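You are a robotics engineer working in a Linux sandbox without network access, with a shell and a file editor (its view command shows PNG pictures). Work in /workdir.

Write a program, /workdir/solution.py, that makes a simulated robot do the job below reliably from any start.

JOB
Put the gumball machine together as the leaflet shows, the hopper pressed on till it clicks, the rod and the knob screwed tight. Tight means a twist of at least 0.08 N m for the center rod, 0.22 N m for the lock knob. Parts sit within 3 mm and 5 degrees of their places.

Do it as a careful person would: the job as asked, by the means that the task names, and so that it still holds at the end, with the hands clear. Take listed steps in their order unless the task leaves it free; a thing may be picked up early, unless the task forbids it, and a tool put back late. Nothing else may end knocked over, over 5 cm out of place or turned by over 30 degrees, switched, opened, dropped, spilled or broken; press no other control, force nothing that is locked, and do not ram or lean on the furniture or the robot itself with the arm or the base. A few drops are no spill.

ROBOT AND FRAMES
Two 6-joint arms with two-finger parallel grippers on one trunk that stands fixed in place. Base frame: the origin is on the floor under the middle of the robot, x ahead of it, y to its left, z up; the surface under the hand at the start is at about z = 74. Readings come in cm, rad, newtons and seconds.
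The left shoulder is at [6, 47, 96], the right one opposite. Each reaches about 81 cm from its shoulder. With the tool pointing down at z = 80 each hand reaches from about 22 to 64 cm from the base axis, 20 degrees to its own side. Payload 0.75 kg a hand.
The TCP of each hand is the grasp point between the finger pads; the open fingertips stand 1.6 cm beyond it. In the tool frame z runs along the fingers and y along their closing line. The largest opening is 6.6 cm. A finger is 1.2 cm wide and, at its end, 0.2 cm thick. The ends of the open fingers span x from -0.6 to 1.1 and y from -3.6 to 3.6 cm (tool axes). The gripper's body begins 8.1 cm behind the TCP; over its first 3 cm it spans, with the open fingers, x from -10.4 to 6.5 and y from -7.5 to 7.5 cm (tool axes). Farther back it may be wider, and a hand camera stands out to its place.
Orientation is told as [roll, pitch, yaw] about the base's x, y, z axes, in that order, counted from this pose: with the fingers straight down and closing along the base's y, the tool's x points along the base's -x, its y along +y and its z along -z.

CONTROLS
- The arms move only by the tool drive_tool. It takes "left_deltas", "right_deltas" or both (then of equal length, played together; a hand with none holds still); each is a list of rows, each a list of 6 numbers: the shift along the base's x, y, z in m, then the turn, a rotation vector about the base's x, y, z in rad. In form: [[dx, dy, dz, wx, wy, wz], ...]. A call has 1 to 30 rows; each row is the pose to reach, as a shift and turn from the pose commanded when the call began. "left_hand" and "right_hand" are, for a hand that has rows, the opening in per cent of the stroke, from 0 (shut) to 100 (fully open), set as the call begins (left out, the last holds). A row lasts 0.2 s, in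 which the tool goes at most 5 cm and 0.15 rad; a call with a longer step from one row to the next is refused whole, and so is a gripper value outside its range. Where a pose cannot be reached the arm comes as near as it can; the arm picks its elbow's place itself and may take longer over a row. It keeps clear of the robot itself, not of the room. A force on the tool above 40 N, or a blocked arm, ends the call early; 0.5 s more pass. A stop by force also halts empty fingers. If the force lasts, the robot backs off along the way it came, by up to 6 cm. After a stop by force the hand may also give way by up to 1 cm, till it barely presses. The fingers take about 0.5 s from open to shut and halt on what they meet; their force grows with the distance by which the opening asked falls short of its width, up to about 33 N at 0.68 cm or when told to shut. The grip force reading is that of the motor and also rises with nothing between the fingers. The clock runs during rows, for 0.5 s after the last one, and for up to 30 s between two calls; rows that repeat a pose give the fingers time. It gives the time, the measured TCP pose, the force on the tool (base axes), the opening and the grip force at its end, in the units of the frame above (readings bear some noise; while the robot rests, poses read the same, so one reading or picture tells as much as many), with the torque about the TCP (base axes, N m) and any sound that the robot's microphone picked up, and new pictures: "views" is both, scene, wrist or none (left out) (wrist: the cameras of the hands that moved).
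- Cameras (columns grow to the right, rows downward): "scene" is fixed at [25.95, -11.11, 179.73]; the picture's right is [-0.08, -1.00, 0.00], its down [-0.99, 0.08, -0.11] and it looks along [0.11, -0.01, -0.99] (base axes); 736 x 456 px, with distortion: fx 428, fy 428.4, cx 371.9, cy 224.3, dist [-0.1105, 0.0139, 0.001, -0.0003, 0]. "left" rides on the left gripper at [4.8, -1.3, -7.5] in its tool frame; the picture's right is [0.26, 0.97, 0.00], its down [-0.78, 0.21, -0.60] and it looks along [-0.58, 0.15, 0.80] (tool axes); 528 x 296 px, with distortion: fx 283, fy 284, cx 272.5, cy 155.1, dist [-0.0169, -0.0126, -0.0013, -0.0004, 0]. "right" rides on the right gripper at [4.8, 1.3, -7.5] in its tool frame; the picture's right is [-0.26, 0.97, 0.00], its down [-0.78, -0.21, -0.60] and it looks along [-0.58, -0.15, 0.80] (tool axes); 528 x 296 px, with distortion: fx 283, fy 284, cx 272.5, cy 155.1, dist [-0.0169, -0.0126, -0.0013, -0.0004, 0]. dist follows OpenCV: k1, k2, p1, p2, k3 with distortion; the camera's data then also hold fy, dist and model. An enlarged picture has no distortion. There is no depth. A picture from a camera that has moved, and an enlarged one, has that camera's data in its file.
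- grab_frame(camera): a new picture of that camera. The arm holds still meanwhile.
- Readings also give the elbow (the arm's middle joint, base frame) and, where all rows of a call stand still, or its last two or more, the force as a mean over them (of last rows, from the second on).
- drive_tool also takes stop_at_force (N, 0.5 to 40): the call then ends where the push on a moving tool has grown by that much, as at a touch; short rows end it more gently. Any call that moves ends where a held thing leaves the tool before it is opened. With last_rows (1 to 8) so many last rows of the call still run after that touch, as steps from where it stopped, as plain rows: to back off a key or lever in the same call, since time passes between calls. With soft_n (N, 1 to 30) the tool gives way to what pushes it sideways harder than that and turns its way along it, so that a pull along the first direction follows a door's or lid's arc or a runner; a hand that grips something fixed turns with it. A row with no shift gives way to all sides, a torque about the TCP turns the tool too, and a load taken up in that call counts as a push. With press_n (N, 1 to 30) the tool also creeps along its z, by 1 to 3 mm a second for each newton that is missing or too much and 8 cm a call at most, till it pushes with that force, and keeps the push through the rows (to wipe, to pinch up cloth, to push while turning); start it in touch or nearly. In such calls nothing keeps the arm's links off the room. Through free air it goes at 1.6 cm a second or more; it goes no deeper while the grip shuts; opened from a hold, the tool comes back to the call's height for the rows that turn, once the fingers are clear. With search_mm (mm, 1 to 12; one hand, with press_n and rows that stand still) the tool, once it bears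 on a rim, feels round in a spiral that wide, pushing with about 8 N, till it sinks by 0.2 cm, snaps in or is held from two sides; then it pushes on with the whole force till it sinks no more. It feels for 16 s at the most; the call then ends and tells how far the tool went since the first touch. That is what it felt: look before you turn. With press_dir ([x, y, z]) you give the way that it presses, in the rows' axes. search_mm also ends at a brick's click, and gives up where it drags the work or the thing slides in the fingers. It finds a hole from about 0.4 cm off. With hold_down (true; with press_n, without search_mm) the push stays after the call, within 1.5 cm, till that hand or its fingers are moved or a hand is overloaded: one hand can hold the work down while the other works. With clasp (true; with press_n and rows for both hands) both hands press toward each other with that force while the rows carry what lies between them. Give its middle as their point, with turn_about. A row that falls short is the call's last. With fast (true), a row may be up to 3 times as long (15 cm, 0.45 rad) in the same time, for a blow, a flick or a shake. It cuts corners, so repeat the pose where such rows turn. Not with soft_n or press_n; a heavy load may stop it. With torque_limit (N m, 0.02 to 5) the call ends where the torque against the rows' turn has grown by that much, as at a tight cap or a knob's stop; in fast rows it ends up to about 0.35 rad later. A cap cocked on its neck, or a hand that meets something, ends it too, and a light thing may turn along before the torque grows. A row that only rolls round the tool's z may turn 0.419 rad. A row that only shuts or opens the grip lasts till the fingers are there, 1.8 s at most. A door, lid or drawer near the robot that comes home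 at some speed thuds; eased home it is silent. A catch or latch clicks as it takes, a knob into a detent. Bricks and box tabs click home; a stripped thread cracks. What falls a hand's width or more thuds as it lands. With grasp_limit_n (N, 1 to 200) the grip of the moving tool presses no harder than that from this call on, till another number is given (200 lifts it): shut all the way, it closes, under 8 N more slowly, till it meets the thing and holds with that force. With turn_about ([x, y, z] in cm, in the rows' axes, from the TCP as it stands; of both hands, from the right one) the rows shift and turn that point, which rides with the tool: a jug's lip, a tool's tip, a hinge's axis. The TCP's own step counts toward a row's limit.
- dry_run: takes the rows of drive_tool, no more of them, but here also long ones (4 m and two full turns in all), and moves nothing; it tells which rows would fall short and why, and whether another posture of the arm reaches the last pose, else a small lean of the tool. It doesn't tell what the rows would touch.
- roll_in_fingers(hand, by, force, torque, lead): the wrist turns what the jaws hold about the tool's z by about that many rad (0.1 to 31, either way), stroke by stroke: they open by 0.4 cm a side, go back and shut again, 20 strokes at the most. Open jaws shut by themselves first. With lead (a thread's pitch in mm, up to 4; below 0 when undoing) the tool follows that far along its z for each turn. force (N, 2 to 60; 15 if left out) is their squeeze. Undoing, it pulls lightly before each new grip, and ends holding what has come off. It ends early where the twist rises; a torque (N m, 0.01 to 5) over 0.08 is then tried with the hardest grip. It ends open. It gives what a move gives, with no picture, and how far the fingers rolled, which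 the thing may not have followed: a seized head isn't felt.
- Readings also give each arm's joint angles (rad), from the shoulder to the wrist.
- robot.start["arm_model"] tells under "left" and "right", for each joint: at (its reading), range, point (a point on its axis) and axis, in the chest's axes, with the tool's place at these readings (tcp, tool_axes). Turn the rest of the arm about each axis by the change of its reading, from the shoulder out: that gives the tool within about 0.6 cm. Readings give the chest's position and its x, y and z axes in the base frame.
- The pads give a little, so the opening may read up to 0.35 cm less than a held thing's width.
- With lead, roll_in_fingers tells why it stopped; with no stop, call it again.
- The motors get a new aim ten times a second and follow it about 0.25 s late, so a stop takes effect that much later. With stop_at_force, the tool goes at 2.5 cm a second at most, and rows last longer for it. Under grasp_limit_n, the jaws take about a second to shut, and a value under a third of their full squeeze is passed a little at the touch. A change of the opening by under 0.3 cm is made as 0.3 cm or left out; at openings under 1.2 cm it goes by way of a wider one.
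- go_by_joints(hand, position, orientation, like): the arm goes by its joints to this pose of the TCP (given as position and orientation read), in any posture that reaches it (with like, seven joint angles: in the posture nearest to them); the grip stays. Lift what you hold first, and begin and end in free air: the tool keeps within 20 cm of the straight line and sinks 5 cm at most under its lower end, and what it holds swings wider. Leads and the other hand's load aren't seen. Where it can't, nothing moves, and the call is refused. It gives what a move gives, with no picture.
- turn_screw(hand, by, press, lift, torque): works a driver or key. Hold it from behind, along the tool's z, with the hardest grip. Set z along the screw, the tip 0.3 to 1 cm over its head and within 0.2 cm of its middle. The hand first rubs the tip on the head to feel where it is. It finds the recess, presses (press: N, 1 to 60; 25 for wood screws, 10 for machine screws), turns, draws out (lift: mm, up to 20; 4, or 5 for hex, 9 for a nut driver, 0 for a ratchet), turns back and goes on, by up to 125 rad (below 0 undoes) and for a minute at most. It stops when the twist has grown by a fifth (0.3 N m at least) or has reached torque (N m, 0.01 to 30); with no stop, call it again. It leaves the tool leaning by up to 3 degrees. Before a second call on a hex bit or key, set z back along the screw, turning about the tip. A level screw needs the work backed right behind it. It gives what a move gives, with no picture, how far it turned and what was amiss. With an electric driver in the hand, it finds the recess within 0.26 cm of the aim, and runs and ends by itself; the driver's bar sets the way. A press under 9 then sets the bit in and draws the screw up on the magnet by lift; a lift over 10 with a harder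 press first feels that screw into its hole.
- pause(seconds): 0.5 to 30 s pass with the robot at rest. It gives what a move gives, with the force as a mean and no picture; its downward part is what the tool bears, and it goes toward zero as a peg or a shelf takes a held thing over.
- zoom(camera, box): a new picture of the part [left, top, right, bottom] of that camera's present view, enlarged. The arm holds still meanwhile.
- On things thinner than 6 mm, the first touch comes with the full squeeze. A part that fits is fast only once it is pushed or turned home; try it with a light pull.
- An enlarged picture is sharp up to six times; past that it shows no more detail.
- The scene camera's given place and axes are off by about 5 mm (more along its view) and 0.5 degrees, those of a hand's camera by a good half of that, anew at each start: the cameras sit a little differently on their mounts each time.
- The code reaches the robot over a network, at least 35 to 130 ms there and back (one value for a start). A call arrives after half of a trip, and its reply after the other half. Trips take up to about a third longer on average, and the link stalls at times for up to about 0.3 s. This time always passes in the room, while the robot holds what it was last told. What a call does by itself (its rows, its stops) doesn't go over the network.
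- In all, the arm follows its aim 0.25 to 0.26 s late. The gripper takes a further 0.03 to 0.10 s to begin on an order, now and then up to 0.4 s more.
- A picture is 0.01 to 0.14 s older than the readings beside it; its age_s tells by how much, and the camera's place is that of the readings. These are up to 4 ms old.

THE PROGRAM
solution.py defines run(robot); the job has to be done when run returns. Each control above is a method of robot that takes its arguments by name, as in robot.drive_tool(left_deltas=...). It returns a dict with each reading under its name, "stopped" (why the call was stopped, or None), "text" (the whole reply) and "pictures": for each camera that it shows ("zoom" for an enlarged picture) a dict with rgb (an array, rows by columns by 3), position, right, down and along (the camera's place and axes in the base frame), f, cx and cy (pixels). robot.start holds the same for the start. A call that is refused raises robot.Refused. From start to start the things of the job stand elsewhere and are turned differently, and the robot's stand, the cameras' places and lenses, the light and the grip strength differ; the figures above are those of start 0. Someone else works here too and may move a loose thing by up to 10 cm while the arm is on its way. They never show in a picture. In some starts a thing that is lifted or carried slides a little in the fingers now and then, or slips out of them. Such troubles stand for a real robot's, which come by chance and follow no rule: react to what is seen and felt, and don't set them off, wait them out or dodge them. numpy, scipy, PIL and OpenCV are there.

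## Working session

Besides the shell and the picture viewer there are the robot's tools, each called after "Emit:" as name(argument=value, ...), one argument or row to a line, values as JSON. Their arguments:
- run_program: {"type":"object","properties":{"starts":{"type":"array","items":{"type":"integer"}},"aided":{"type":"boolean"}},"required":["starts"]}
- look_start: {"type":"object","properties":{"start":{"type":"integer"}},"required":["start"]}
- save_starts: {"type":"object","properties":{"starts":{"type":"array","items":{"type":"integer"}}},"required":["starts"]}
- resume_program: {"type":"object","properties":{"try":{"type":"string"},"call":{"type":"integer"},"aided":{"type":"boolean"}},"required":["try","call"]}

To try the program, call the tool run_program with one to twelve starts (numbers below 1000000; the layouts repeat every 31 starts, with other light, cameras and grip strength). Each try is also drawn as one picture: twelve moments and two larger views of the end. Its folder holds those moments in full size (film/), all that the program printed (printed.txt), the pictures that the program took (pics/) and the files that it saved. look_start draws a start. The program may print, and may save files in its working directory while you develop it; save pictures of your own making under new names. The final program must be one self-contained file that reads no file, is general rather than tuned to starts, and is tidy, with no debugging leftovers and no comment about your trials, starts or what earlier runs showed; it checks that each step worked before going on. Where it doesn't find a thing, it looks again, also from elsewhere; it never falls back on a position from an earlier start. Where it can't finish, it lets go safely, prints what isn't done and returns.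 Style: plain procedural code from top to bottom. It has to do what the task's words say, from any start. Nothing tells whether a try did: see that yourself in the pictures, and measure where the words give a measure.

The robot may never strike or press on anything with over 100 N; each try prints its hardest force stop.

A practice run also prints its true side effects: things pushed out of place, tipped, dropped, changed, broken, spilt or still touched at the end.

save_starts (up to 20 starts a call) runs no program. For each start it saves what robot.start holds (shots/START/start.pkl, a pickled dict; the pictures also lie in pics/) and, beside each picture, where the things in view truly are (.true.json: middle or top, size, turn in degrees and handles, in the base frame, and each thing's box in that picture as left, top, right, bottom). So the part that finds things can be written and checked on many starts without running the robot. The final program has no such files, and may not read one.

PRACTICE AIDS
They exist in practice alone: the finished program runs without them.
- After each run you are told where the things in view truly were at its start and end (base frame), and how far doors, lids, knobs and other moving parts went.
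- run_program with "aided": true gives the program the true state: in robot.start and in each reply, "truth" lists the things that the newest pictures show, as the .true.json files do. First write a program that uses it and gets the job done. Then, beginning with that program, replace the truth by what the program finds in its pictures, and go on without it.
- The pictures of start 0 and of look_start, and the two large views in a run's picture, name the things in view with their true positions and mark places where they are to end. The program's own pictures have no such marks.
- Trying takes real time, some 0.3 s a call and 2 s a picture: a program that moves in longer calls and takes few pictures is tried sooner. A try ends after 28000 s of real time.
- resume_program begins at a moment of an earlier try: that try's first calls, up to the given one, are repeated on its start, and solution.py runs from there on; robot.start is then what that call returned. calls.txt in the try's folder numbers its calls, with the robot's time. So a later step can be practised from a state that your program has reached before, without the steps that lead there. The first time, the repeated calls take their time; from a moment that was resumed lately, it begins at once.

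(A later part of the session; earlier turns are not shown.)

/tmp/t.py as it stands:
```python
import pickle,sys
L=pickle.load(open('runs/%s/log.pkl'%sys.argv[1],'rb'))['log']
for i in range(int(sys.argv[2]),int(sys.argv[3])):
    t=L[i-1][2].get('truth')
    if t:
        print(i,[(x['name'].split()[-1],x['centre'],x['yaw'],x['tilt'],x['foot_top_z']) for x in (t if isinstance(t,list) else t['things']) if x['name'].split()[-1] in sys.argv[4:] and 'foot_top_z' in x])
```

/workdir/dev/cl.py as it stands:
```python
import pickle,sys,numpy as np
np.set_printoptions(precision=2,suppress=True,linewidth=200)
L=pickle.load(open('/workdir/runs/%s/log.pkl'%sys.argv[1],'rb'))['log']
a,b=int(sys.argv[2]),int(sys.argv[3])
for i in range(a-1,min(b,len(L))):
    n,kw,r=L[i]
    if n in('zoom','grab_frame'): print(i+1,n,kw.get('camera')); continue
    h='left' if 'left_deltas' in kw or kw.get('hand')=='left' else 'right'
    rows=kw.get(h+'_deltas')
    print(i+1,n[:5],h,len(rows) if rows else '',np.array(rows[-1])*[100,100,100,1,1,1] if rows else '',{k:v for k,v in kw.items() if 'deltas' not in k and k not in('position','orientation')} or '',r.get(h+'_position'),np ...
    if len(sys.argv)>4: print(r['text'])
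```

```bash
cd /workdir; grep -n "CHECKPOINT" runs/093_start336/dbg.txt; awk '/CHECKPOINT hopper /,0' runs/093_start336/dbg.txt | cut -c1-190 | head -70
```

```text
42:CHECKPOINT cup 30
105:CHECKPOINT cup_held 108
186:CHECKPOINT cup_in 167
195:CHECKPOINT mechanism 171
222:CHECKPOINT mechanism2 197
270:CHECKPOINT mechanism_held 246
338:CHECKPOINT mechanism_in 285
349:CHECKPOINT hopper 289
371:CHECKPOINT hopper_held 317
374:CHECKPOINT hopper2 318
472:CHECKPOINT hopper3 360
568:CHECKPOINT hopper4 397
662:CHECKPOINT hopper5 433
758:CHECKPOINT hopper6 470
854:CHECKPOINT hopper7 507
950:CHECKPOINT hopper8 544
CHECKPOINT hopper 289
   obs242 #296 scene base n174 m0.72 s4 [-1.8  0.   5.5 -0.   0.   0. ]
   obs243 #296 scene hopper n198 m0.78 s0 [-0.4 -0.6  1.5 -0.   0.  -0. ]
   obs244 #296 scene wheel n148 m0.87 s1 [ 0.6  1.7 -1.2  0.  -0.   0. ]
   obs245 #296 scene plate n79 m0.63 s0 [-1.2 -1.5  2.8  0.  -0.  -0. ]
   obs246 #296 scene globe n500 m0.57 s7 [  6.    0.8 -17.6   0.    0.   -0. ]
   obs247 #296 scene ring n129 m0.78 s1 [ 0.7  1.4 -5.1 -0.  -0.   0.4]
   obs248 #296 scene lid n82 m0.87 s1 [-0.4  0.8  3.7 -0.   0.   0. ]
   obs249 #296 scene knob none
   obs250 #297 scene knob n106 m0.66 s0 [-0.6 -0.6  1.9 -0.  -0.  -0. ]
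   fetch hopper 0.7 10
   obs251 #299 right hopper n429 m0.71 s2 [ 1.5 -0.4 -2.3 -0.1  0.2  0. ]
   obs252 #300 right hopper n483 m0.70 s1 [ 0.8  0.4 -1.5 -0.1  0.1 -0. ]
   obs253 #302 right hopper n460 m0.65 s2 [-0.8 -0.3 -0.4 -0.1  0.  -0. ]
   obs254 #306 right hopper n340 m0.66 s0 [-0.1  0.   0.3 -0.   0.   0. ]
   pick miss [ 1.5 -0.5  1.2 -0.  -0.2  0.1]
   width hopper 0.95
   obs255 #317 right hopper n237 m0.29 s18 [ 0.6  0.9 -3.2  9.8 -3.8  3.7]
   obs256 #317 right hopper n233 m0.42 s10 [  1.2   0.2 -16.    3.    6.7  -0.9]
   SLID hopper right 0.29 0.42 [  1.2   0.2 -16.    3.    6.7  -0.9]
   obs257 #317 right hopper n233 m0.42 s10 [  1.2   0.2 -16.    3.    6.7  -0.9]
T 507.1
CHECKPOINT hopper_held 317
hopper: the hopper slipped out of the fingers; trying again
T 512.7
CHECKPOINT hopper2 318
   obs258 #322 scene base n174 m0.72 s3 [-2.  -0.2  5.6 -0.   0.   0.1]
   obs259 #322 scene wheel n155 m0.88 s1 [ 0.9  1.9 -2.   0.  -0.  -0.2]
   obs260 #322 scene plate n80 m0.64 s0 [-1.  -1.2  2.6  0.  -0.   0. ]
   obs261 #322 scene globe n500 m0.57 s7 [  6.3   0.8 -18.8   0.    0.    0.3]
   obs262 #322 scene ring n129 m0.78 s1 [ 0.6  1.4 -4.8 -0.  -0.   0.4]
   obs263 #322 scene lid n88 m0.87 s1 [-0.4  0.8  4.  -0.   0.   0.1]
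   obs264 #322 scene knob none
   obs265 #323 scene knob n105 m0.67 s0 [-0.7 -0.6  2.1 -0.  -0.   0.1]
   lost ['hopper']
   tried hopper [27.5  2.5 74. ] [0.2  0.24 0.26]
   CAND scene hopper 0.89 0.26 [27.45  2.85] True
   tried hopper [32. -2. 74.] [0.09 0.13 0.1 ]
   CAND scene hopper 0.15 0.13 [32.14 -2.19] False
   obs266 #328 right lid n138 m0.82 s0 [ 1.5  1.2  1.7  0.1 -0.2 -0. ]
   obs267 #328 right base n194 m0.73 s0 [-1.1 -0.2 -0.6 -0.1  0.1  0.3]
   obs268 #328 right ring n160 m0.75 s2 [ 1.2 -1.4 -6.3 -0.   0.   0. ]
   obs269 #328 right plate none
   obs270 #328 right knob none
   obs271 #328 right globe n110 m0.51 s1 [-1.6 -0.3 -1.   0.  -0.   0.3]
   obs272 #328 right cup n123 m0.28 s1 [-0.1 -0.1 -0.2  0.  -0.  -0. ]
   obs273 #328 right stand n70 m0.57 s6 [  6.3  -3.8 -10.7  -0.   -0.   -0.1]
   obs274 #328 right wheel n181 m0.82 s1 [-2.3  1.2  3.5  0.  -0.   0.2]
   obs275 #328 right mechanism n137 m0.46 s5 [-0.2 -1.7  7.   0.1  0.1 -0.2]
   obs276 #328 right rod n50 m0.53 s5 [-0.6 -2.6 -1.5  0.1 -0.4  0.8]
   obs277 #332 left lid none
   obs278 #332 left base n27 m0.66 s0 [-0.4 -1.5  1.1 -0.2 -0.1 -0.2]
   obs279 #332 left ring none
   obs280 #332 left plate n118 m0.61 s0 [-0.3 -0.9  0.7 -0.  -0.  -0. ]
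   obs281 #332 left knob none
   obs282 #332 left globe none
   obs283 #332 left cup none
   obs284 #332 left stand none
   obs285 #332 left wheel none
   obs286 #332 left mechanism none
   obs287 #332 left rod none
   tried hopper [29.  1. 74.] [0.12 0.14 0.33]
   CAND left hopper 0.13 0.33 [26.52  0.98] True
   obs288 #337 right lid n112 m0.64 s0 [ 0.9  1.   1.2  0.  -0.1  0. ]
   obs289 #337 right base n182 m0.66 s2 [-0.4  0.6  0.7  0.   0.2  0.1]
   obs290 #337 right ring n50 m0.74 s1 [ 1.2 -0.6 -2.3  0.   0.   0.2]
   obs291 #337 right plate none
   obs292 #337 right knob none
   obs293 #337 right globe n351 m0.48 s1 [ 0.  -0.2  0.3 -0.  -0.   0.1]
   obs294 #337 right cup n122 m0.25 s2 [ 1.4 -1.4 -6.1  0.   0.  -0. ]
```

View /workdir/runs/093_start336/film.png

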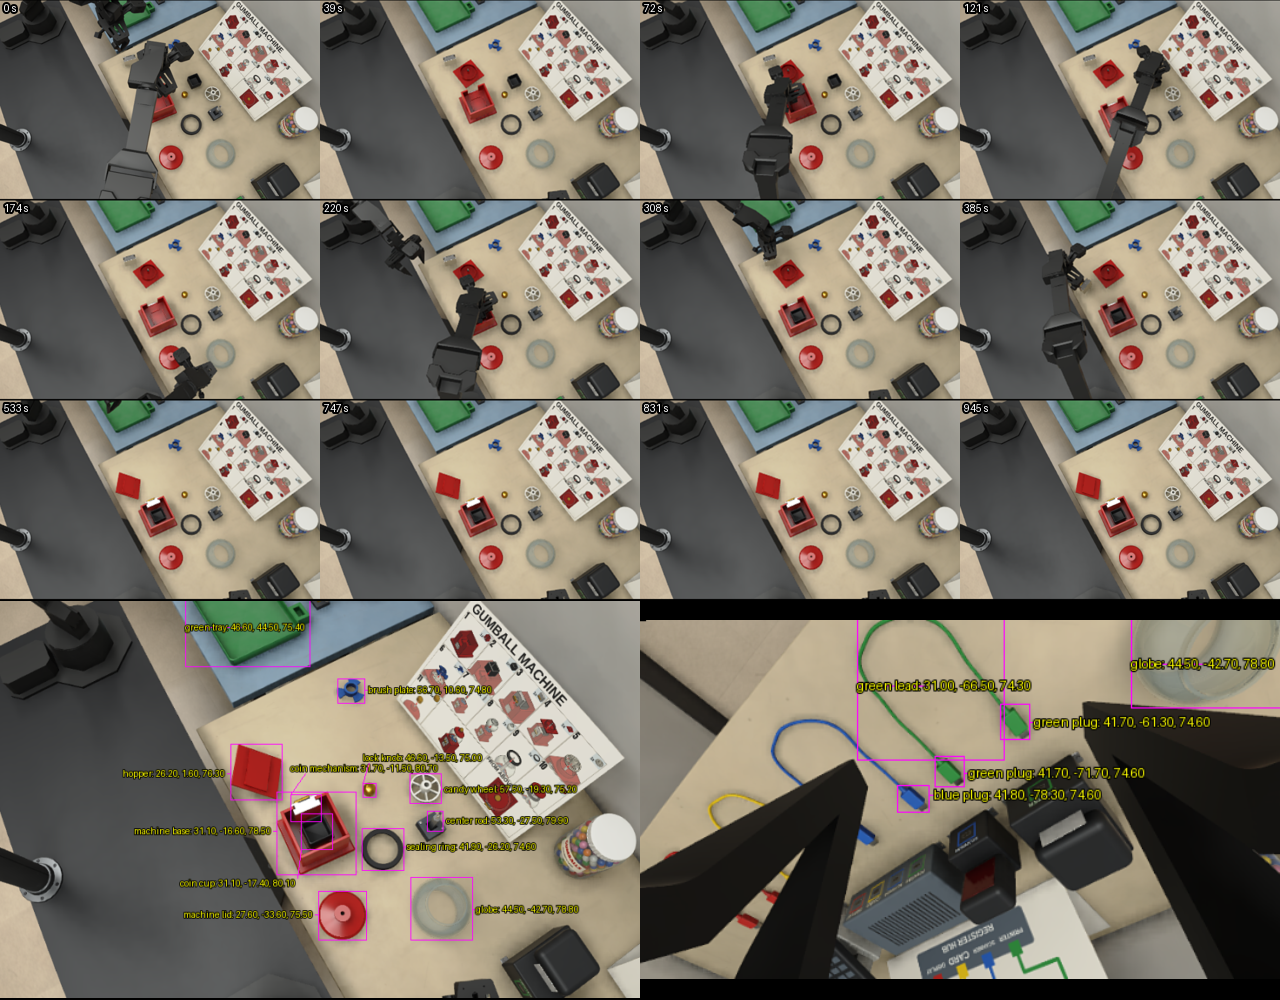

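```bash
cd /workdir; cat src/d_finding.py; sed -n 312,322p runs/093_start336/calls.txt | cut -c1-200; python3 /tmp/t.py 093_start336 312 325 hopper
```

```text
# ---------------------------------------------------------------- finding the parts on the table

CELL = 0.25
GRID = np.mgrid[16:80:CELL, -62:42:CELL, TABLE_Z:TABLE_Z + 1][..., 0].transpose(1, 2, 0)
# For each part: its material, the two heights and the two radii between which that shows, and after how many
# degrees of turn it looks the same.
SIGNS = {"lid": (RED, 0, 1, 0, 4.8, 0), "base": (RED, 0, 8, 0, 6.6, 360),
         "hopper": (RED, 0.5, 1.1, 0, 6.0, 90), "ring": (BLACK, 0, 1.2, 3.3, 4.4, 0),
         "plate": (BLUE, 0, 0.8, 1.2, 3.2, 120), "knob": (GOLD, 0, 1.7, 0, 1.3, 0),
         "globe": (GLASS, 3, 7, 3.8, 5.8, 0), "cup": (BLACK, 0, 3.8, 0, 2.7, 180),
         "stand": (BLACK, 0, 2.5, 1.2, 2.8, 90), "wheel": (WHITE, 0, 0.9, 0, 3.4, 60),
         "mechanism": (STEEL, 0, 4.5, 0, 2.3, 360), "rod": (STEEL, 0, 1.4, 0, 3.0, 60)}
# For each part that a fall may tip over: the point to hold it by then, and the turns with which it can come to rest.
TIPPINGS = {"cup": [(0, 0, 2.2), (np.pi / 2, 0, 0), (0, np.pi / 2, 0), (np.pi, 0, 0)],
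            "mechanism": [(0, 0.96, 2.9), (0.8, 0, 0), (-np.pi / 2, 0, 0)], "rod": [(0, 0, 3.8), (np.pi / 2, 0, 0)],
            "knob": [(0, 0, 0.8), (0, np.pi / 2, 0), (np.pi, 0, 0)]}
ROD_IN_STAND = pose([0, 0, 0.4])
# Places, yaws and leans from which the hands' cameras see all of the table between them.
LOOKOUTS = [("right", 32, -20, 0, 0.3), ("left", 32, 20, 0, 0.3), ("right", 26, -10, 0.6, 0.3),
            ("right", 32, -40, 0, 0.3), ("left", 32, 10, -1.6, 0), ("right", 26, -10, 1.6, 0)]


def sampled(view, layer, points, beyond=0):
    uv = pixels(view, points).astype(np.float32)
    return cv2.remap(layer, uv[..., 0], uv[..., 1], cv2.INTER_LINEAR, borderValue=beyond)


def cover(view, things):
    """Where these things show in a picture, with a small margin."""
    shown = render(view, [(dict(shape, colours=0 * shape["colours"]), place) for shape, place in things])["index"] > 0
    return cv2.dilate(shown.astype(np.float32), np.ones((5, 5), np.uint8))


def bare_table(world, view):
    """How much each pixel looks like the table's top."""
    shade, middle = np.log(view["image"] + 8), GRID[40:190, 90:330]
    hidden = sampled(view, cover(view, robot_shapes(world, view)), middle, 1)
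    table = np.median(sampled(view, shade, middle)[hidden == 0], axis=0)
    for allowed in (1.6, 1.0):
        off = shade - table
        bright = off.mean(2)
        bare = (ramp(np.linalg.norm(off - bright[..., None], axis=2) / allowed, 0.07, 0.035)
                * ramp(bright / allowed, -0.35, -0.2) * ramp(bright / allowed, 0.18, 0.1)).astype(np.float32)
        weight = cv2.GaussianBlur(bare, (0, 0), 25)[..., None]
        table = (cv2.GaussianBlur(shade * bare[..., None], (0, 0), 25) + 0.05 * table) / (weight + 0.05)
    return bare


def rim_mean(view, layer, spots, low, high, inner, outer, beyond=0):
    """The mean of a layer along the outlines of upright drums of these radii that stand on each of the spots."""
    layer, total = cv2.GaussianBlur(layer.astype(np.float32), (0, 0), 1), 0
    radii = inner + (outer - inner) * (np.arange(40) + 0.5) / 40
    for radius, angle in zip(radii, 2.4 * np.arange(40)):
        way = np.array([np.cos(angle), np.sin(angle), 0])
        height = np.where((spots - view["pose"][:3, 3]) @ way > 0, high, low)
        total += radius * sampled(view, layer, spots + radius * way + height[..., None] * UP, beyond)
    return total / radii.sum()


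def likely_spots(world, view, bare, name, missing):
    """Scores and places of the patches of a part's size and colour that no other part explains."""
    material, low, high, inner, outer, _ = SIGNS[name]
    looks = view["looks"][material] if material in (RED, BLUE, GOLD) else 1 - view["looks"][[RED, BLUE]].max(0)
    if material in (BLACK, WHITE, GLASS):
        dark = ramp(view["image"].mean(2) / np.average(view["image"].mean(2), weights=bare + 1e-6), 0.75, 0.55)
        looks = looks * (dark if material == BLACK else 1 - 0.7 * dark)
    if material == GLASS:
        cool = np.log(view["image"][..., 2] + 8) - np.log(view["image"][..., 0] + 8)
        cool -= cv2.GaussianBlur(cool * bare, (0, 0), 40) / cv2.GaussianBlur(bare + 1e-4, (0, 0), 40)
        bare = ramp(cool, 0.065, 0.025)
    others, hidden, spots = cover(view, parts(world, missing)), cover(view, robot_shapes(world, view)), GRID[::2, ::2]
    patch = looks * (1 - bare) * (1 - others) * (1 - hidden)
    score = (rim_mean(view, patch, spots, low, high, inner, outer)
             - rim_mean(view, patch + 0.4 * hidden, spots, low, high, outer + 0.6, outer + 1.8, 0.4))
    score *= 0.3 + rim_mean(view, np.maximum(bare, others), spots, low, high, outer + 1, outer + 3)
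    score *= spots[..., 0] < world["back"]
    for thing in obstacles(world, missing):
        score[sideways_gap(thing, spots) < 0.4 * outer] = 0
    if name in world["local"]:
        score *= 1 - 0.6 * ramp(np.linalg.norm((spots - placed(world, name)[:3, 3])[..., :2], axis=2), 12, 25)
    best = []
    while score.max() > 0.12 and len(best) < 5:
        best.append((score.max(), spots.reshape(-1, 3)[score.argmax()]))
        score[np.linalg.norm(spots - best[-1][1], axis=2) < 0.6 * outer + 2.5] = 0
    return best


def resting(name, tipping):
    """The pose of a part that lies tipped over on the table, with the point to hold it by over the origin."""
    rot = turn(tipping)
    return pose(-(rot @ TIPPINGS[name][0]) * [1, 1, 0] - UP * (MESHES[name]["points"] @ rot[2]).min(), rot)


def try_spot(view, name, spot, others, riders, any_way_up):
    """The merit of the best fit of a part near a spot, and its pose there on the table. The riders go along with it."""
    fits, rests = [(0.0, pose())], [(pose(), SIGNS[name][5])]
    if any_way_up and name in TIPPINGS:
        rests += [(resting(name, tipping), 360) for tipping in TIPPINGS[name][1:]]
    for rest, period in rests:
        doubt = np.diag(np.square([0.7, 0.7, 0.2, 0.005, 0.005, 0.15 if period else 0.001]))
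        for yaw in np.radians(range(0, max(period, 1), 30)):
            place = pose(spot, yaw=yaw) @ rest
            aboard = [(shape, place @ local) for shape, local in riders]
            fit = fit_pose(view, MESHES[name], place, doubt, others + aboard)
            if fit:
                level = twist(fit["step"], apply(place, MESHES[name]["middle"])) @ pose(spot, yaw=yaw)
                level = pose(level[:3, 3] * [1, 1, 0], yaw=yaw_of(level))
                fits.append((fit["merit"] - 0.1 * tipped(rest), level @ rest))
    print("   tried", name, spot, np.round([fit[0] for fit in fits[1:]], 2))  # DBG
    return max(fits, key=lambda fit: fit[0])


def try_stand(view, spot, others):
    """The stand shows little of itself, so it is told by the rod that stands in it."""
    stand, rod = (MESHES["stand"], inverse(ROD_IN_STAND)), (MESHES["rod"], ROD_IN_STAND)
    merit, place = try_spot(view, "rod", apply(ROD_IN_STAND, spot), others, [stand], False)
    return merit, try_spot(view, "stand", place[:3, 3] + UP * TABLE_Z, others, [rod], False)[1]


def search(world, camera, names):
    """Searches all that a camera sees for these parts. Gives the names of those that it didn't find."""
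    if not names:
        return []
    view, missing = overview(world, camera), list(names)
    for name in SIGNS:
        if camera in HANDS and name in world["local"] and name not in (*names, *world["astray"]):
            observe(world, view, name, SURE_MERIT[name])
    view["pose"] = placed(world, eye_of(camera))
    bare = bare_table(world, view)
    for name in names:
        best, size, known = (0.0,), SIGNS[name][4] + 2, name in world["local"]
        aboard = machine(world)[1:] * (name == "base")
        riders = [(MESHES[other], inverse(placed(world, name)) @ placed(world, other)) for other in aboard]
        for score, spot in likely_spots(world, view, bare, name, missing + aboard):
            if 0.75 * score > best[0]:
                height = BODIES["rod" if name == "stand" else name][3]
                close = snap(world, camera, spot + corners(size + 3 * (name == "rod"), 0, height))
                others = in_the_way(world, close, missing + aboard, MESHES[name], pose(spot))
                if name == "stand":
                    merit, place = try_stand(close, spot, others)
                else:
                    merit, place = try_spot(close, name, spot, others, riders, known)
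                print("   CAND", camera, name, round(score, 2), round(merit, 2), place[:2, 3], name in TRUTH and length(place[:2, 3] - TRUTH[name]["centre"][:2]) < 2)  # DBG
                if merit > SURE_MERIT[name] and score * merit > best[0]:
                    best = (score * merit, place, close)
        if best[0]:
            set_frame(world, name, "table", best[1], [0.1, 0.1, 0, 0, 0, 0.03])
            fit = measure(world, best[2], name)
            if fit:
                loosen(world, name, [10, 10, 0, 0, 0, 0.1])
                learn(world, fit["rates"], fit["told"], fit["pull"])
                missing.remove(name)
    return missing


def overview(world, camera):
    table = np.array([(x, y, TABLE_Z) for x in (21, 75) for y in (-56, 36)])
    return snap(world, camera, None if camera in HANDS else table)


def rod_in_stand(world):
    """Looks from near by whether the rod stands or leans in its stand."""
    last_place = world["local"]["rod"]
    stand_rod(world, yaw_of(last_place), [0.25, 0.25, 0.03, 0.08, 0.08, 0.15])
    travel(world, "right", view_pose(world, "right", "rod", 0.4), width=FULL_OPENING)
    there = look_at(world, "right", "rod", 3.0) and look_at(world, "right", "rod", share=1.0)
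    park(world, "right")
    if not there:
        world["local"]["rod"] = last_place
    return there


def stand_rod(world, yaw, spread):
    set_frame(world, "rod", "stand", ROD_IN_STAND @ pose(yaw=yaw - yaw_of(world["local"]["stand"])), spread)
    hang(world, "rod", "table")


def find(world, names):
    """Looks for parts from above and then, as long as any is missing, with the hands' cameras from several sides."""
    for hand in HANDS:
        park(world, hand)
    if "rod" in names and rod_in_stand(world):
        names = [name for name in names if name != "rod"]
    missing = search(world, "scene", names) if world["mishaps"] < 2 else names
    for hand, x, y, yaw, lean in LOOKOUTS:
        if missing:
            travel(world, hand, pose([x, y, 108], leaning(yaw, -lean)), width=FULL_OPENING)
            missing = search(world, hand, missing)
            park(world, hand)
    if missing and search(world, "scene", missing):
        raise Trouble("not found: " + ", ".join(missing))


def survey(world):
    """Finds all parts, and ties what the camera above sees to what the right hand sees."""
    find(world, [name for name in SIGNS if name != "rod"])
    stand_rod(world, wrap(yaw_of(world["local"]["stand"]), np.pi / 2), [0.1, 0.1, 0, 0.01, 0.01, 0.05])
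    view = overview(world, "scene")
    bare = bare_table(world, view)
    mark_out(world, sampled(view, bare, GRID) > 0.5)
    for hand in HANDS:
        calibrate(world, hand)
    travel(world, "right", view_pose(world, "right", "base", 0.4))
    look_at(world, "right", "base", 3.0)
    look_at(world, "right", "base")
    mark_out(world, sampled(dict(view, pose=placed(world, "scene")), bare, GRID) > 0.5)


def mark_out(world, bare):
    """Takes for the place to work in what lies between the parts, and the bare table within the box round them.

    Where there is neither a part nor bare table, other things may stand.
    """
    points = np.vstack([footprint(name, placed(world, name)) for name in BODIES])
    sides = ConvexHull(points[:, :2]).equations
    between = (GRID[..., :2] @ sides[:, :2].T + sides[:, 2]).max(-1) < 0
    boxed = ((GRID > points.min(0)) & (GRID < points.max(0)))[..., :2].all(-1)
    world["area"] = CELL * cv2.distanceTransform((between | boxed & bare).astype(np.uint8), cv2.DIST_L2, 5)
    world["clutter"] = cv2.dilate(cv2.erode((~between & ~bare).astype(np.uint8), np.ones((9, 9))), np.ones((21, 21)))
    world["back"] = max(points[:, 0].max() + 1.5, placed(world, "stand")[0, 3] + 10)


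def has_gone(world, view, name):
    """Tells whether the camera above has a clear view of a part's place and doesn't see the part there."""
    loosen(world, name, [0.05, 0.05, 0, 0, 0, 0.005])
    if convincing(measure(world, view, name), SURE_MERIT[name]):
        return False
    fit = measure(world, snap(world, "scene", outline(world, name, 2)), name)
    return fit is not None and not convincing(fit, SURE_MERIT[name])


def review(world):
    """Checks from above that the loose parts still are where they were, and finds those that aren't."""
    for hand in HANDS:
        park(world, hand)
    view = overview(world, "scene")
    for name in ["base"] + loose(world):
        if name not in ("rod", *world["astray"]) and has_gone(world, view, name):
            world["astray"].add(name)
    lost = [name for name in SIGNS if name in world["astray"]]
    if lost:
        print("   lost", lost)  # DBG
        search(world, "scene", [name for name in lost if world["parent"][name] != "table"])
        find(world, [name for name in lost if world["parent"][name] == "table"])
        world["astray"].clear()
        world["back"] = max([world["back"]] + [outline(world, name)[:, 0].max() + 1.5 for name in lost])


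312 498.9 s drive_tool
313 501.1 s drive_tool
314 503.3 s drive_tool
315 505.3 s drive_tool
316 507.1 s drive_tool
317 507.1 s zoom
318 512.7 s drive_tool
319 514.2 s drive_tool
320 518.3 s drive_tool
321 519.0 s go_by_joints
322 519.1 s zoom
312 [('hopper', [37.7, 3.5, 76.5], -83.0, 0, [74.0, 79.0])]
313 [('hopper', [37.7, 3.5, 76.5], -83.0, 0, [74.0, 79.0])]
314 [('hopper', [37.7, 3.5, 76.5], -83.0, 0, [74.0, 79.0])]
315 [('hopper', [37.8, 3.4, 76.5], -83.0, 0, [74.0, 79.0])]
316 [('hopper', [37.6, 2.9, 76.8], -81.0, 1, [74.2, 79.4])]
317 [('hopper', [37.6, 2.9, 76.8], -81.0, 1, [74.2, 79.4])]
318 [('hopper', [32.4, -6.1, 103.4], -63.0, 5, [100.2, 106.5])]
319 [('hopper', [25.5, 0.8, 76.3], -122.0, 151, [70.6, 82.0])]
320 [('hopper', [26.2, 1.6, 76.3], -123.0, 150, [70.7, 81.8])]
321 [('hopper', [26.2, 1.6, 76.3], -123.0, 150, [70.7, 81.8])]
322 [('hopper', [26.2, 1.6, 76.3], -123.0, 150, [70.7, 81.8])]
323 [('hopper', [26.2, 1.6, 76.3], -123.0, 150, [70.7, 81.8])]
324 [('hopper', [26.2, 1.6, 76.3], -123.0, 150, [70.7, 81.8])]
```

```bash
cd /workdir; dev/py dev/cl.py 093_start336 311 319 | cut -c1-260; grep -h "SLID" runs/09[0-3]_start*/dbg.txt runs/08[6-9]_start*/dbg.txt | cut -c1-110 | sort | head -70
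```

```text
311 drive right 8 [-0.04  0.   -0.12 -0.    0.    0.  ]  [37.93, 3.61, 77.83] [ 1.03  0.99  0.    0.92 -0.09  1.08  0.45] [-2. -5.  1.]  
312 drive right 8 [-0.01 -0.03 -0.19 -0.    0.   -0.  ]  [38.02, 3.87, 77.86] [ 1.04  1.    0.    0.91 -0.09  1.07  0.45] [-0.  0.  1.]  
313 drive right 8 [-0.06 -0.16 -0.21 -0.01  0.   -0.  ]  [37.82, 3.34, 77.22] [ 1.03  1.    0.    0.93 -0.09  1.07  0.45] [-2. -2.  1.]  
314 drive right 8 [ 0.04  0.1   0.12  0.   -0.    0.  ]  [38.06, 3.5, 77.57] [ 1.03  1.    0.    0.91 -0.09  1.08  0.45] [-2. -4.  1.]  
315 drive right 6 [0. 0. 0. 0. 0. 0.] {'grasp_limit_n': 200, 'right_hand': 0.0} [38.08, 3.58, 77.57] [ 1.03  1.    0.    0.91 -0.09  1.08  0.45] [-2. -3.  3.]  
316 drive right 6 [ 0.17  0.13  5.74  0.02 -0.01 -0.  ]  [38.03, 3.22, 80.49] [ 1.03  0.96  0.    0.88 -0.09  1.17  0.44] [-2. -1. -3.]  
317 zoom right
318 drive right 22 [ -6.51 -10.42  25.64  -0.03  -0.08   0.22]  [32.42, -5.81, 107.39] [ 1.05  0.33  0.    1.1  -0.13  1.52  0.2 ] [ 3.  4. -1.]  
319 drive right 4 [0. 0. 0. 0. 0. 0.] {'right_hand': 19.090909090909093} [32.35, -5.9, 107.53] [ 1.05  0.33  0.    1.1  -0.13  1.52  0.2 ] [2. 3. 0.]  
   SLID cup right 0.19 0.38 [-0.1  1.3 -5.4  4.9  1.   0.2]
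   SLID hopper right 0.29 0.42 [  1.2   0.2 -16.    3.    6.7  -0.9]
   SLID hopper right 0.36 0.67 [ 0.5 -0.  -6.9 -0.1 -0.5  0.2]
   SLID hopper right 0.36 0.69 [ 1.8  0.4 -2.3  1.  -4.8  1.3]
   SLID hopper right 0.42 0.55 [-0.1  0.  -5.9  0.3  0.2 -4.1]
   SLID lid right 0.26 0.7 [-0.1 -0.  -6.6 -0.2  0.9  2.4]
   SLID lid right 0.62 0.69 [ 0.1  0.1 -3.6  0.3 -0.1  4. ]
   SLID mechanism right 0.48 0.62 [-0.3  0.1 -3.5  0.1  0.1 -0. ]
   SLID plate right 0.13 0.49 [-0.5 -0.1 -7.   0.  -0.1  0.9]
   SLID ring right 0.52 0.61 [-0.6 -0.2 -5.9 -0.5  2.5 -1.6]
   SLID wheel right 0.2 0.37 [-6.1 -0.5  2.8 -1.8  7.3 -0.2]
   SLID wheel right 0.21 0.29 [-5.1  0.8  0.9  1.8 -3.5 -3.5]
   SLID wheel right 0.3 0.51 [-0.2 -1.8 -0.2  0.6  0.  -4.3]
   SLID wheel right 0.31 0.63 [ 0.   0.   0.9 -4.4 16.9  3.8]
   SLID wheel right 0.33 0.51 [ 1.9  0.2 -1.   1.6 -6.5  0.5]
   SLID wheel right 0.35 0.43 [ 0.  -0.2 -3.2 -0.1  2.5  0.6]
   SLID wheel right 0.39 0.64 [-4.2 -6.4  0.2  0.6 -0.8 -3.6]
   SLID wheel right 0.47 0.57 [-2.6 -0.1  2.8 -3.9  8.5 -0.8]
   SLID wheel right 0.48 0.57 [ 2.  -0.2 -2.9 -1.4  3.2 -0.6]
```

```bash
cd /workdir; grep -n "CHECKPOINT" runs/093_start342/dbg.txt | tail -12; awk '/CHECKPOINT wheel /,0' runs/093_start342/dbg.txt | grep -v "scene" | cut -c1-200 | head -90
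```

```text
284:CHECKPOINT hopper 237
305:CHECKPOINT hopper_held 265
378:CHECKPOINT hopper_in 306
417:CHECKPOINT wheel 334
437:CHECKPOINT wheel_held 357
959:CHECKPOINT wheel2 567
990:CHECKPOINT wheel3 621
1018:CHECKPOINT wheel4 655
1046:CHECKPOINT wheel5 688
1074:CHECKPOINT wheel6 722
1103:CHECKPOINT wheel7 772
1131:CHECKPOINT wheel8 808
CHECKPOINT wheel 334
   fetch wheel 0.2 0
   obs297 #344 right wheel n415 m0.75 s0 [ 0.2  0.4  1.   0.  -0.   0.5]
   obs298 #345 right wheel n619 m0.76 s0 [-0.5 -0.   0.8  0.  -0.  -0. ]
   obs299 #347 right wheel n674 m0.79 s1 [-0.7  0.1  1.   0.  -0.   0. ]
   obs300 #352 right wheel n592 m0.70 s0 [-0.3  0.   0.7  0.  -0.  -0. ]
   pick miss [-0.4 -0.2 -0.   0.2  0.  -0. ]
   width wheel 2.1
   obs301 #357 right wheel n480 m0.73 s1 [ 1.   0.3  0.9 -0.  -0.2  0.6]
   obs302 #357 right wheel n483 m0.73 s0 [ 1.   0.3  0.9 -0.  -0.2  0.6]
   obs303 #357 right wheel n480 m0.73 s1 [ 1.   0.3  0.9 -0.  -0.2  0.6]
T 589.9
CHECKPOINT wheel_held 357
   obs304 #360 left hopper n310 m0.65 s3 [ -9.9 -11.3  -1.5   0.4   0.1   0.7]
   obs305 #360 left base n222 m0.61 s1 [-0.1  1.1 -0.1  0.   0.   0.5]
   obs306 #360 left hopper n305 m0.66 s1 [ 0.1 -0.2 -0.1  0.1  0.  -0. ]
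   obs307 #360 left base n206 m0.63 s29 [-10.   -9.   -0.9  -0.1   0.2   1. ]
   obs308 #360 left hopper n364 m0.60 s24 [-9.7 -5.8  0.5  0.2 -0.  -0.8]
   moved? 1.48 0.64 0.61
   obs309 #360 left base n222 m0.61 s1 [-0.1  1.1 -0.1  0.   0.   0.5]
   obs310 #360 left hopper n305 m0.66 s1 [ 0.1 -0.2 -0.1  0.1  0.  -0. ]
   obs311 #360 left base n206 m0.63 s29 [-10.   -9.   -0.9  -0.1   0.2   1. ]
   obs312 #360 left hopper n364 m0.60 s24 [-9.7 -5.8  0.5  0.2 -0.  -0.8]
   obs313 #361 right wheel n495 m0.68 s2 [0.5 0.1 0.  0.2 0.2 2.9]
   obs314 #361 right wheel n497 m0.69 s0 [0.5 0.1 0.  0.3 0.2 2.9]
   obs315 #361 right wheel n495 m0.68 s2 [0.5 0.1 0.  0.2 0.2 2.9]
   obs316 #361 right hopper n123 m0.38 s3 [-0.6 -3.3  0.7 -0.  -0.   0.8]
   obs317 #361 right mechanism none
   obs318 #361 right cup none
   obs319 #361 right base none
   obs320 #362 left base n211 m0.40 s3 [ 1.8 -0.7  0.8 -0.1 -0.   0.5]
   obs321 #362 left cup none
   obs322 #362 left mechanism n103 m0.17 s0 [ 0.1  0.1 -0.   0.  -0.  -0. ]
   obs323 #362 left hopper n334 m0.33 s1 [-0.3 -1.  -0.2  0.1  0.  -0.1]
   obs324 #362 left wheel n157 m0.60 s5 [-0.2  8.7  1.9 -0.4 -0.3 -0.1]
   over wheel [-2.8  1.5 55.7 -0.5  0.5  2. ] TRUE [0.7 0.6] foot 15.0 yaw 62 tilt 1 w 2.06
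   obs325 #365 right wheel n391 m0.65 s0 [-0.  -0.  -0.1  0.1  0.1  0.2]
   obs326 #365 right wheel n391 m0.66 s0 [-0.  -0.  -0.1  0.4  0.3  0.4]
   obs327 #365 right wheel n391 m0.65 s0 [-0.  -0.  -0.1  0.1  0.1  0.2]
   obs328 #365 right hopper n104 m0.56 s5 [ 0.9 -0.3 -1.  -0.1  0.  -0. ]
   obs329 #365 right mechanism none
   obs330 #365 right cup none
   obs331 #365 right base none
   obs332 #366 left base none
   obs333 #366 left cup none
   obs334 #366 left mechanism n75 m0.11 s1 [ 0.1  0.7  0.4  0.  -0.1  0.2]
   obs335 #366 left hopper n287 m0.18 s1 [-0.1 -0.6 -0.3  0.1  0.1  0.1]
   obs336 #366 left wheel n234 m0.49 s6 [-0.  -1.5 -0.7 -0.   0.8 -0. ]
   lined wheel [-0.9  0.3 43.5  0.3  1.1  0.4] TRUE [0.9 0.4] foot 13.8 yaw 60 tilt 1 w 2.13
   obs337 #370 right wheel n396 m0.66 s0 [-0.  -0.   0.   0.1 -0.1  0.1]
   obs338 #370 right wheel n395 m0.67 s0 [-0.  -0.   0.1  0.3 -0.4  0.2]
   obs339 #370 right wheel n396 m0.66 s0 [-0.  -0.   0.   0.1 -0.1  0.1]
   obs340 #370 right hopper n100 m0.58 s1 [ 0.3  0.1 -0.6  0.   0.  -0.1]
   obs341 #370 right mechanism none
   obs342 #370 right cup none
   obs343 #370 right base none
   obs344 #371 left base none
   obs345 #371 left cup none
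   obs346 #371 left mechanism none
   obs347 #371 left hopper n275 m0.52 s36 [-9.2 -3.1  0.2 -0.2  0.3 -0.4]
   obs348 #371 left wheel n253 m0.30 s2 [ 0.7 -0.5  0.2  0.1  0.  -0.1]
   other side wheel [-1.6 -0.6 42.   0.2  1.2  0.5] TRUE [0.9 0.3] foot 13.6 yaw 60 tilt 1 w 2.13
   obs349 #376 right wheel n380 m0.70 s0 [ 0.1 -0.  -0.3  0.1 -0.2  0.2]
   obs350 #376 right wheel n394 m0.70 s0 [ 0.1 -0.  -0.3  0.3 -0.3  0.3]
   obs351 #376 right wheel n380 m0.70 s0 [ 0.1 -0.  -0.3  0.1 -0.2  0.2]
   obs352 #376 right hopper n108 m0.56 s2 [-0.4  0.  -0.1 -0.   0.  -0.1]
   obs353 #376 right mechanism none
   obs354 #376 right cup none
   obs355 #376 right base none
   obs356 #377 left base n40 m0.73 s4 [-1.7  1.1  0.9  0.   0.   0.3]
   obs357 #377 left cup none
   obs358 #377 left mechanism none
   obs359 #377 left hopper n301 m0.54 s11 [-3.8  0.9  1.6 -0.  -0.1  0. ]
   obs360 #377 left wheel n256 m0.33 s4 [ 4.  -1.5 -0.9  0.   0.4 -0.1]
   lined wheel [ 0.6 -0.1 43.5  0.3 -0.   0. ] TRUE [1.  0.3] foot 13.7 yaw 60 tilt 1 w 2.13
   obs361 #383 right wheel n396 m0.68 s1 [ 0.1  0.  -0.2  0.1 -0.3  0.2]
   obs362 #383 right wheel n384 m0.69 s0 [ 0.1  0.  -0.2  0.1 -0.5  0.3]
   obs363 #383 right wheel n396 m0.68 s1 [ 0.1  0.  -0.2  0.1 -0.3  0.2]
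   obs364 #383 right hopper n109 m0.54 s4 [-0.5 -0.4  0.2 -0.   0.  -0.1]
   obs365 #383 right mechanism none
   obs366 #383 right cup none
   obs367 #383 right base none
   obs368 #384 left base n39 m0.73 s1 [-0.8  0.5  0.7  0.  -0.   0. ]
   obs369 #384 left cup none
   obs370 #384 left mechanism none
   obs371 #384 left hopper n299 m0.56 s6 [-3.5  1.   1.5 -0.  -0.  -0. ]
   obs372 #384 left wheel n257 m0.39 s8 [ 2.2 -0.8  0.2  0.1  0.2 -0.1]
   lined wheel [-0.   0.3 44.7  0.3 -0.1  0.1] TRUE [0.9 0.3] foot 13.8 yaw 60 tilt 1 w 2.13
    low 0.35 -0.01 [ 0.7  0.6 41. ] [1.54, 0.93, 4.29]
    low 0.7 0.28 [ 1.6  0.9 40.4] [1.42, 1.05, 4.67]
```

```bash
cd /workdir; cat src/g_fitting.py
```

```text
# ---------------------------------------------------------------- fitting the parts

# For each part, in the leaflet's order: what it goes on, its place in the base's frame, in how many turns it fits
# there, and how far it slides in. For a screwed part the place is where it stands on the start of its thread.
SEATS = {"cup": ("base", (0, 0.73, 4.19), 2, 0.55), "mechanism": ("base", (0, -4.91, 4.48), 1, 4.5),
         "hopper": ("base", (0, 0, 8.5), 2, 0.55), "wheel": ("hopper", (0, 0, 9.6), 6, 3.9),
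         "plate": ("wheel", (0, 0, 10.5), 3, 1.6), "rod": ("hopper", (0, 0, 12.9), 12, 0.6),
         "globe": ("hopper", (0, 0, 9.6), 12, 1.85), "ring": ("hopper", (0, 0, 18.5), 12, 0.75),
         "lid": ("rod", (0, 0, 19.1), 12, 4.2), "knob": ("rod", (0, 0, 22.75), 12, 0.55)}
LOWER_PARTS = ("cup", "mechanism", "hopper")
UPPER_PARTS = ("globe", "ring", "lid", "knob")
# These go over a stud. They are held lightly for that, so that they can right themselves on it.
THREADED_ON = ("wheel", "rod", "lid", "knob")
FROM_SIDE, FROM_FRONT = -1.6, -0.5


def seat_pose(world, name):
    """Where a part belongs. One that slides over another is centred on that one."""
    place, host = placed(world, "base") @ world["seats"][name], placed(world, SEATS[name][0])
    if name not in LOWER_PARTS:
        place[:3, 3] = apply(host, UP * ((inverse(host) @ place)[2, 3] + off_seat(world, "hopper")[2]))
    return place


def off_seat(world, name):
    return difference(placed(world, name), seat_pose(world, name))


def watch_pose(world, target, best_yaw, best_lean=0.45, ray=(-0.62, 0.08, 0.78)):
    """A pose of the left hand, clear of the right one, whose camera sees this point from the side along the ray."""
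    things, points = obstacles(world), hand_points(FULL_OPENING)
    other = arm_points("right", placed(world, "right"), carried_points(world, "right"))
    choices = [(1.5 * abs(wrap(yaw - best_yaw)) + distance / 12 + 1.5 * abs(lean - best_lean), yaw, lean, distance)
               for yaw in heading("left", target) + np.linspace(-1.35, 1.35, 19) for lean in np.arange(0.15, 0.8, 0.15)
               for distance in (30, 33, 36, 40, 45) if lean > best_lean - 0.31]
    for _, yaw, lean, distance in sorted(choices):
        rot = leaning(yaw, lean)
        tool = pose(target - rot @ (world["mount"]["left"][:3, 3] + distance * np.array(ray)), rot)
        spots = arm_points("left", tool, points)
        if (in_reach("left", tool, SPAN - 1) and tool[0, 3] > 19 and clearance(world, things, spots) > 3
                and np.linalg.norm(spots[:, None] - other, axis=2).min() > 8):
            return tool
    raise Trouble("the left hand has no place from which to watch")


def change_sides(world, target):
    """Takes the left hand round the right one, from its place beside the machine to that before it or back."""
    first = hand_yaw(placed(world, "left"))
    for yaw in np.linspace(first, FROM_FRONT if world["watching"] == FROM_SIDE else FROM_SIDE, 4)[1:]:
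        travel(world, "left", watch_pose(world, target, yaw))
    world["watching"] = yaw


def take_post(world, target):
    travel(world, "left", watch_pose(world, target, FROM_SIDE), width=FULL_OPENING)
    world["watching"] = FROM_SIDE


def watch(world, camera, name, points, least=LEAST_MERIT):
    """Measures a part and the machine in a picture enlarged on these points. Gives the names of those seen."""
    view, names = snap(world, camera, points), machine(world)[::-1]
    if "hopper" in names and not latched(world):
        loosen(world, "hopper", [0.2, 0.2, 0.1, 0.01, 0.01, 0.03])
    if world["held"].get("right") != name:
        names = dict.fromkeys([name] + names)
    elif camera == "right":
        observe_held(world, "right", view)
    else:
        names = names[::-1] + [name]
    return {other for other in names if observe(world, view, other, least[other])}


def watch_seat(world, name):
    """Has both hands' cameras measure a part where it meets its seat. Gives the names of the parts that were seen."""
    radius = 0.75 * max(BODIES[name][:3]) + 1.8
    points = placed(world, name)[:3, 3] + corners(radius, -3, 3)
    return watch(world, "right", name, points) | watch(world, "left", name, points)


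def expect_machine(world, seen):
    if seen.isdisjoint(machine(world)):
        raise astray(world, "base", "isn't where it was")


def has_moved(world, view):
    """Tells whether the machine fits a picture clearly better some way off; a few straight edges can mislead."""
    names = ["base"] + ["hopper"] * latched(world)
    trial = dict(world, local=dict(world["local"]), offsets=dict(world["offsets"]), doubt=world["doubt"].copy())
    loosen(trial, "base", [4, 4, 0, 0, 0, 0.03])
    observe(trial, view, names[-1])

    def merit(state):
        fits = [fit for fit in (measure(state, view, name) for name in names) if fit]
        return sum(fit["merit"] * fit["count"] for fit in fits) / (1 + sum(fit["count"] for fit in fits))

    aside = length(difference(placed(trial, "base"), placed(world, "base"))[:2])
    print("   moved?", round(aside, 2), round(merit(trial), 2), round(merit(world), 2))  # DBG
    return aside > 1.0 and merit(trial) > merit(world) + 0.07


def watch_machine(world, name):
    """Has the hands' cameras, which have just come to the machine, measure all of it and this part."""
    loosen(world, "base", [0.2, 0.2, 0, 0, 0, 0.02])
    points = np.vstack([outline(world, other, 0.7) for other in machine(world) + [name]])
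    if has_moved(world, snap(world, "left", points)):
        raise astray(world, "base", "has been moved")
    watch(world, "right", name, points, SURE_MERIT)
    expect_machine(world, watch(world, "left", name, points, SURE_MERIT))


def square_up_hopper(world):
    """The plug under the hopper is oblong. Holds the hopper up for the left hand to see which way that lies."""
    grip = inverse(world["local"]["hopper"])
    place = pose([30, -10, 111], yaw=1.0 - hand_yaw(grip))
    travel(world, "right", place @ grip)
    travel(world, "left", watch_pose(world, place[:3, 3], FROM_SIDE, 0.95, (-0.83, 0.1, 0.55)), width=FULL_OPENING)
    loosen_grip(world, "right", 0.5)
    observe_held(world, "right", snap(world, "right", outline(world, "hopper", 1.5)))
    view = snap(world, "left", outline(world, "hopper", 2.0))
    observe(world, view, "hopper")
    view["pose"], place = placed(world, "left eye"), placed(world, "hopper")
    doubt = np.diag([3e-3] * 3 + [1e-5] * 3)
    fits = [fit_pose(view, HOPPER_PLUG, place @ pose(yaw=yaw), doubt, [(MESHES["hopper"], place)])
            for yaw in (0, np.pi / 2)]
    print("   plug", [fit and round(fit["merit"], 2) for fit in fits], tr("hopper"), round(np.degrees(yaw_of(place))))  # DBG
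    if not all(fits):
        raise Trouble("the hopper's plug doesn't show")
    if fits[1]["merit"] > fits[0]["merit"]:
        set_frame(world, "hopper", "right", world["local"]["hopper"] @ pose(yaw=np.pi / 2), np.zeros(6))
        loosen_grip(world, "right", 1.0)
    park(world, "left")
    world["seats"]["hopper"] = plan_fitting(world, "hopper", [(0, "right", inverse(world["local"]["hopper"]))])[2]
    if world["seats"]["hopper"] is None:
        raise Trouble("the hopper can't be turned to fit")


def nudge(world, shift, angle=0.0, wait=0, **options):
    """Shifts the right hand's aim and turns it about its own axis, leaving the lead on each joint as it is."""
    first = world["aim"]["right"]
    last = joints_for("right", pose(shift) @ forward("right", first)[0]) + [0, 0, 0, 0, 0, angle]
    return drive(world, "right", [first] * wait + [last] * 3, **options)


def bring_over(world, name):
    """Carries the held part over the machine and has both hands' cameras measure it there."""
    entry, seat, top = SEATS[name][3], seat_pose(world, name), machine_top(world)
    travel(world, "right", tool_for(world, "right", raised(seat, max(entry + 2, top + 1.2 - seat[2, 3]))))
    take_post(world, seat[:3, 3] + UP * entry)
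    loosen_grip(world, "right", 1.0)
    watch_machine(world, name)
    report(world, "over", name)  # DBG


def line_up(world, name, offset):
    """Holds the part just over the mouth of its seat, as exactly as the cameras can tell."""
    goal = lambda gap: tool_for(world, "right", pose(offset + UP * (SEATS[name][3] + gap)) @ seat_pose(world, name))
    glide(world, "right", [goal(1.0)], pace=1.5, grasp_limit_n=4 if name in THREADED_ON else 200)
    for attempt in range(7):
        settle(world, "right", goal(0.4), world["local"][name][:3, 3], 0.05 if attempt else 0.15)
        loosen_grip(world, "right", 0.15)
        expect_machine(world, watch_seat(world, name))
        report(world, "lined", name)  # DBG
        if attempt in (0, 3):
            change_sides(world, placed(world, name)[:3, 3])
            watch_seat(world, name)
            report(world, "other side", name)  # DBG
        miss = off_seat(world, name)
        centred = length(miss[:2] - offset[:2]) < 0.05 + 0.01 * attempt
        if attempt and centred and length(miss[3:]) < 0.022 + 0.003 * attempt:
            return


def lower(world, name):
    """Lowers the part in short steps until it bears on something. Tells whether it has gone into its seat."""
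    start, sent, lag, force, entry = world["read"]["right"][2, 3], 0.0, 0.0, 0.0, SEATS[name][3]
    height = lambda: off_seat(world, name)[2]
    guided = lambda: entry > 3 and height() < entry - 1.9
    while (height() > (0.3 if force > 3.5 else -0.2 if name in THREADED_ON else -0.5)
           and lag < (0.9 if guided() else 0.33 if name in THREADS else 0.55)):
        step = 0.35 if height() > 0.9 else 0.17
        force = nudge(world, -step * UP)["right_mean force"][2]
        sent += step
        lag = sent - start + world["read"]["right"][2, 3]
        print("    low", round(sent, 2), round(lag, 2), (off_seat(world, name)[:3] * 10).round(1), world["reply"]["right_mean force"])  # DBG
    if force > 8:
        nudge(world, UP * max(lag - 0.15, 0))
    loosen_grip(world, "right", 0.5)
    watch_seat(world, name)
    report(world, "lowered", name)  # DBG
    return sits(world, name) or guided()


def sits(world, name):
    miss = off_seat(world, name)
    return (length(miss[:2]) < 0.3 and miss[2] < np.clip(0.3 * SEATS[name][3], 0.3, 0.45)
            and length(miss[3:5]) < max(0.07, 0.25 / MESHES[name]["radius"]))


def latched(world):
    """The hopper's catch snaps when it takes and pops when it lets go."""
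    return world["heard"].rfind("snap") > world["heard"].rfind("pop")


def press_home(world, name):
    """Takes the hopper, or a part that bears on it, by its middle and pushes straight down until the hopper clicks."""
    straddle(world, name)
    set_fingers(world, "right", 0, 5, grasp_limit_n=200)
    for _ in range(3):
        for camera in HANDS:
            watch(world, camera, "hopper", np.vstack([outline(world, other, 0.7) for other in ("base", "hopper")]))
        play = placed(world, "base")[:3, 1]
        aside = off_seat(world, "hopper")[:3] @ play
        report(world, "centring", "hopper")  # DBG
        if abs(aside) < 0.13:
            break
        nudge(world, -aside * play)
    way, first = -UP - 0.16 * turn([0, 0, world["aim"]["right"][0]])[:, 0], world["aim"]["right"]
    for _ in range(12):
        if latched(world) or world["reply"]["stopped"] or world["reply"]["right_ft_force"][2] > 30:
            break
        aside = give_way(world) * [1, 1, 0]
        first = joints_for("right", pose(aside) @ forward("right", first)[0])
        nudge(world, 0.5 * way + aside)
        print("    press", world["reply"]["right_ft_force"], tr("hopper"))  # DBG
    drive(world, "right", [first] * 3)
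    set_fingers(world, "right", GRIPS[name][1] + 1.3)
    if not latched(world):
        raise Trouble("the hopper doesn't click")
    pin(world, "hopper", SEATS["hopper"][1][2])


def insert(world, name):
    """Sets the held part into its seat, trying beside the first aim where it catches on the rim."""
    if name == "hopper":
        square_up_hopper(world)
    bring_over(world, name)
    for x, y in ((0, 0), (0, 0), (0.12, 0), (-0.12, 0), (0, 0.12), (0, -0.12)):
        line_up(world, name, np.array([x, y, 0]))
        if lower(world, name):
            let_go(world, "right", SEATS[name][0], [0.05, 0.05, 0.1, 0.015, 0.015, 0.015])
            return
    raise Trouble(f"the {name} doesn't go into its place")


def inspect(world, name):
    """Tells whether a part that the fingers have left sits in its place. It may have slid there by itself."""
    seat = apply(seat_pose(world, name), MESHES[name]["points"])
    view = snap(world, "left", np.vstack([outline(world, name, 1.0), seat]))
    left_at, stuck = world["local"][name], measure(world, view, name)
    world["local"][name] = inverse(placed(world, SEATS[name][0])) @ seat_pose(world, name)
    home = measure(world, view, name)
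    if stuck and (not home or stuck["merit"] > home["merit"] + 0.02):
        world["local"][name] = left_at
    seen = watch_seat(world, name)
    report(world, "inspected", name)  # DBG
    return name in seen and sits(world, name)


def revisit(world, name):
    """Brings the empty hands back to a part that was left on the machine. Tells whether it sits in its place."""
    place = seat_pose(world, name)
    travel(world, "right", pose([*place[:2, 3], machine_top(world) + 3.5], leaning(0.4, 0)), width=FULL_OPENING)
    take_post(world, place[:3, 3])
    loosen(world, name, [0.1, 0.1, 0.2, 0.02, 0.02, 0.05])
    watch_machine(world, "base")
    return inspect(world, name)


def turn_home(world, name):
    """Turns the wheel or the plate on its post until it lies square to the base."""
    period = 2 * np.pi / SEATS[name][2]
    for _ in range(4):
        loosen(world, name, [0, 0, 0, 0, 0, period / 4])
        if name not in watch_seat(world, name):
            raise Trouble(f"the {name} doesn't show in its place")
        miss = wrap(yaw_of(in_base(world, name)), period)
        print("   turn", name, round(np.degrees(miss), 1), true_w(name))  # DBG
        if abs(miss) < 0.05:
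            return
        straddle(world, name)
        shut_on(world, name, 6)
        nudge(world, np.zeros(3), miss + np.sign(miss) * SLACK[5])
        set_fingers(world, "right", GRIPS[name][1] + 1.3)
        world["local"][name] = world["local"][name] @ pose(yaw=-miss)
        draw_back(world, "right", name)


def pin(world, name, height):
    """Notes that a part is now fast at this height in the base."""
    host = placed(world, SEATS[name][0])
    local = inverse(host) @ placed(world, "base") @ pose(UP * height, yaw=yaw_of(in_base(world, name)))
    local = pose(local[:3, 3] * UP, yaw=yaw_of(local))
    set_frame(world, name, SEATS[name][0], local, [0.03, 0.03, 0.05, 0.003, 0.003, 0.02])
```

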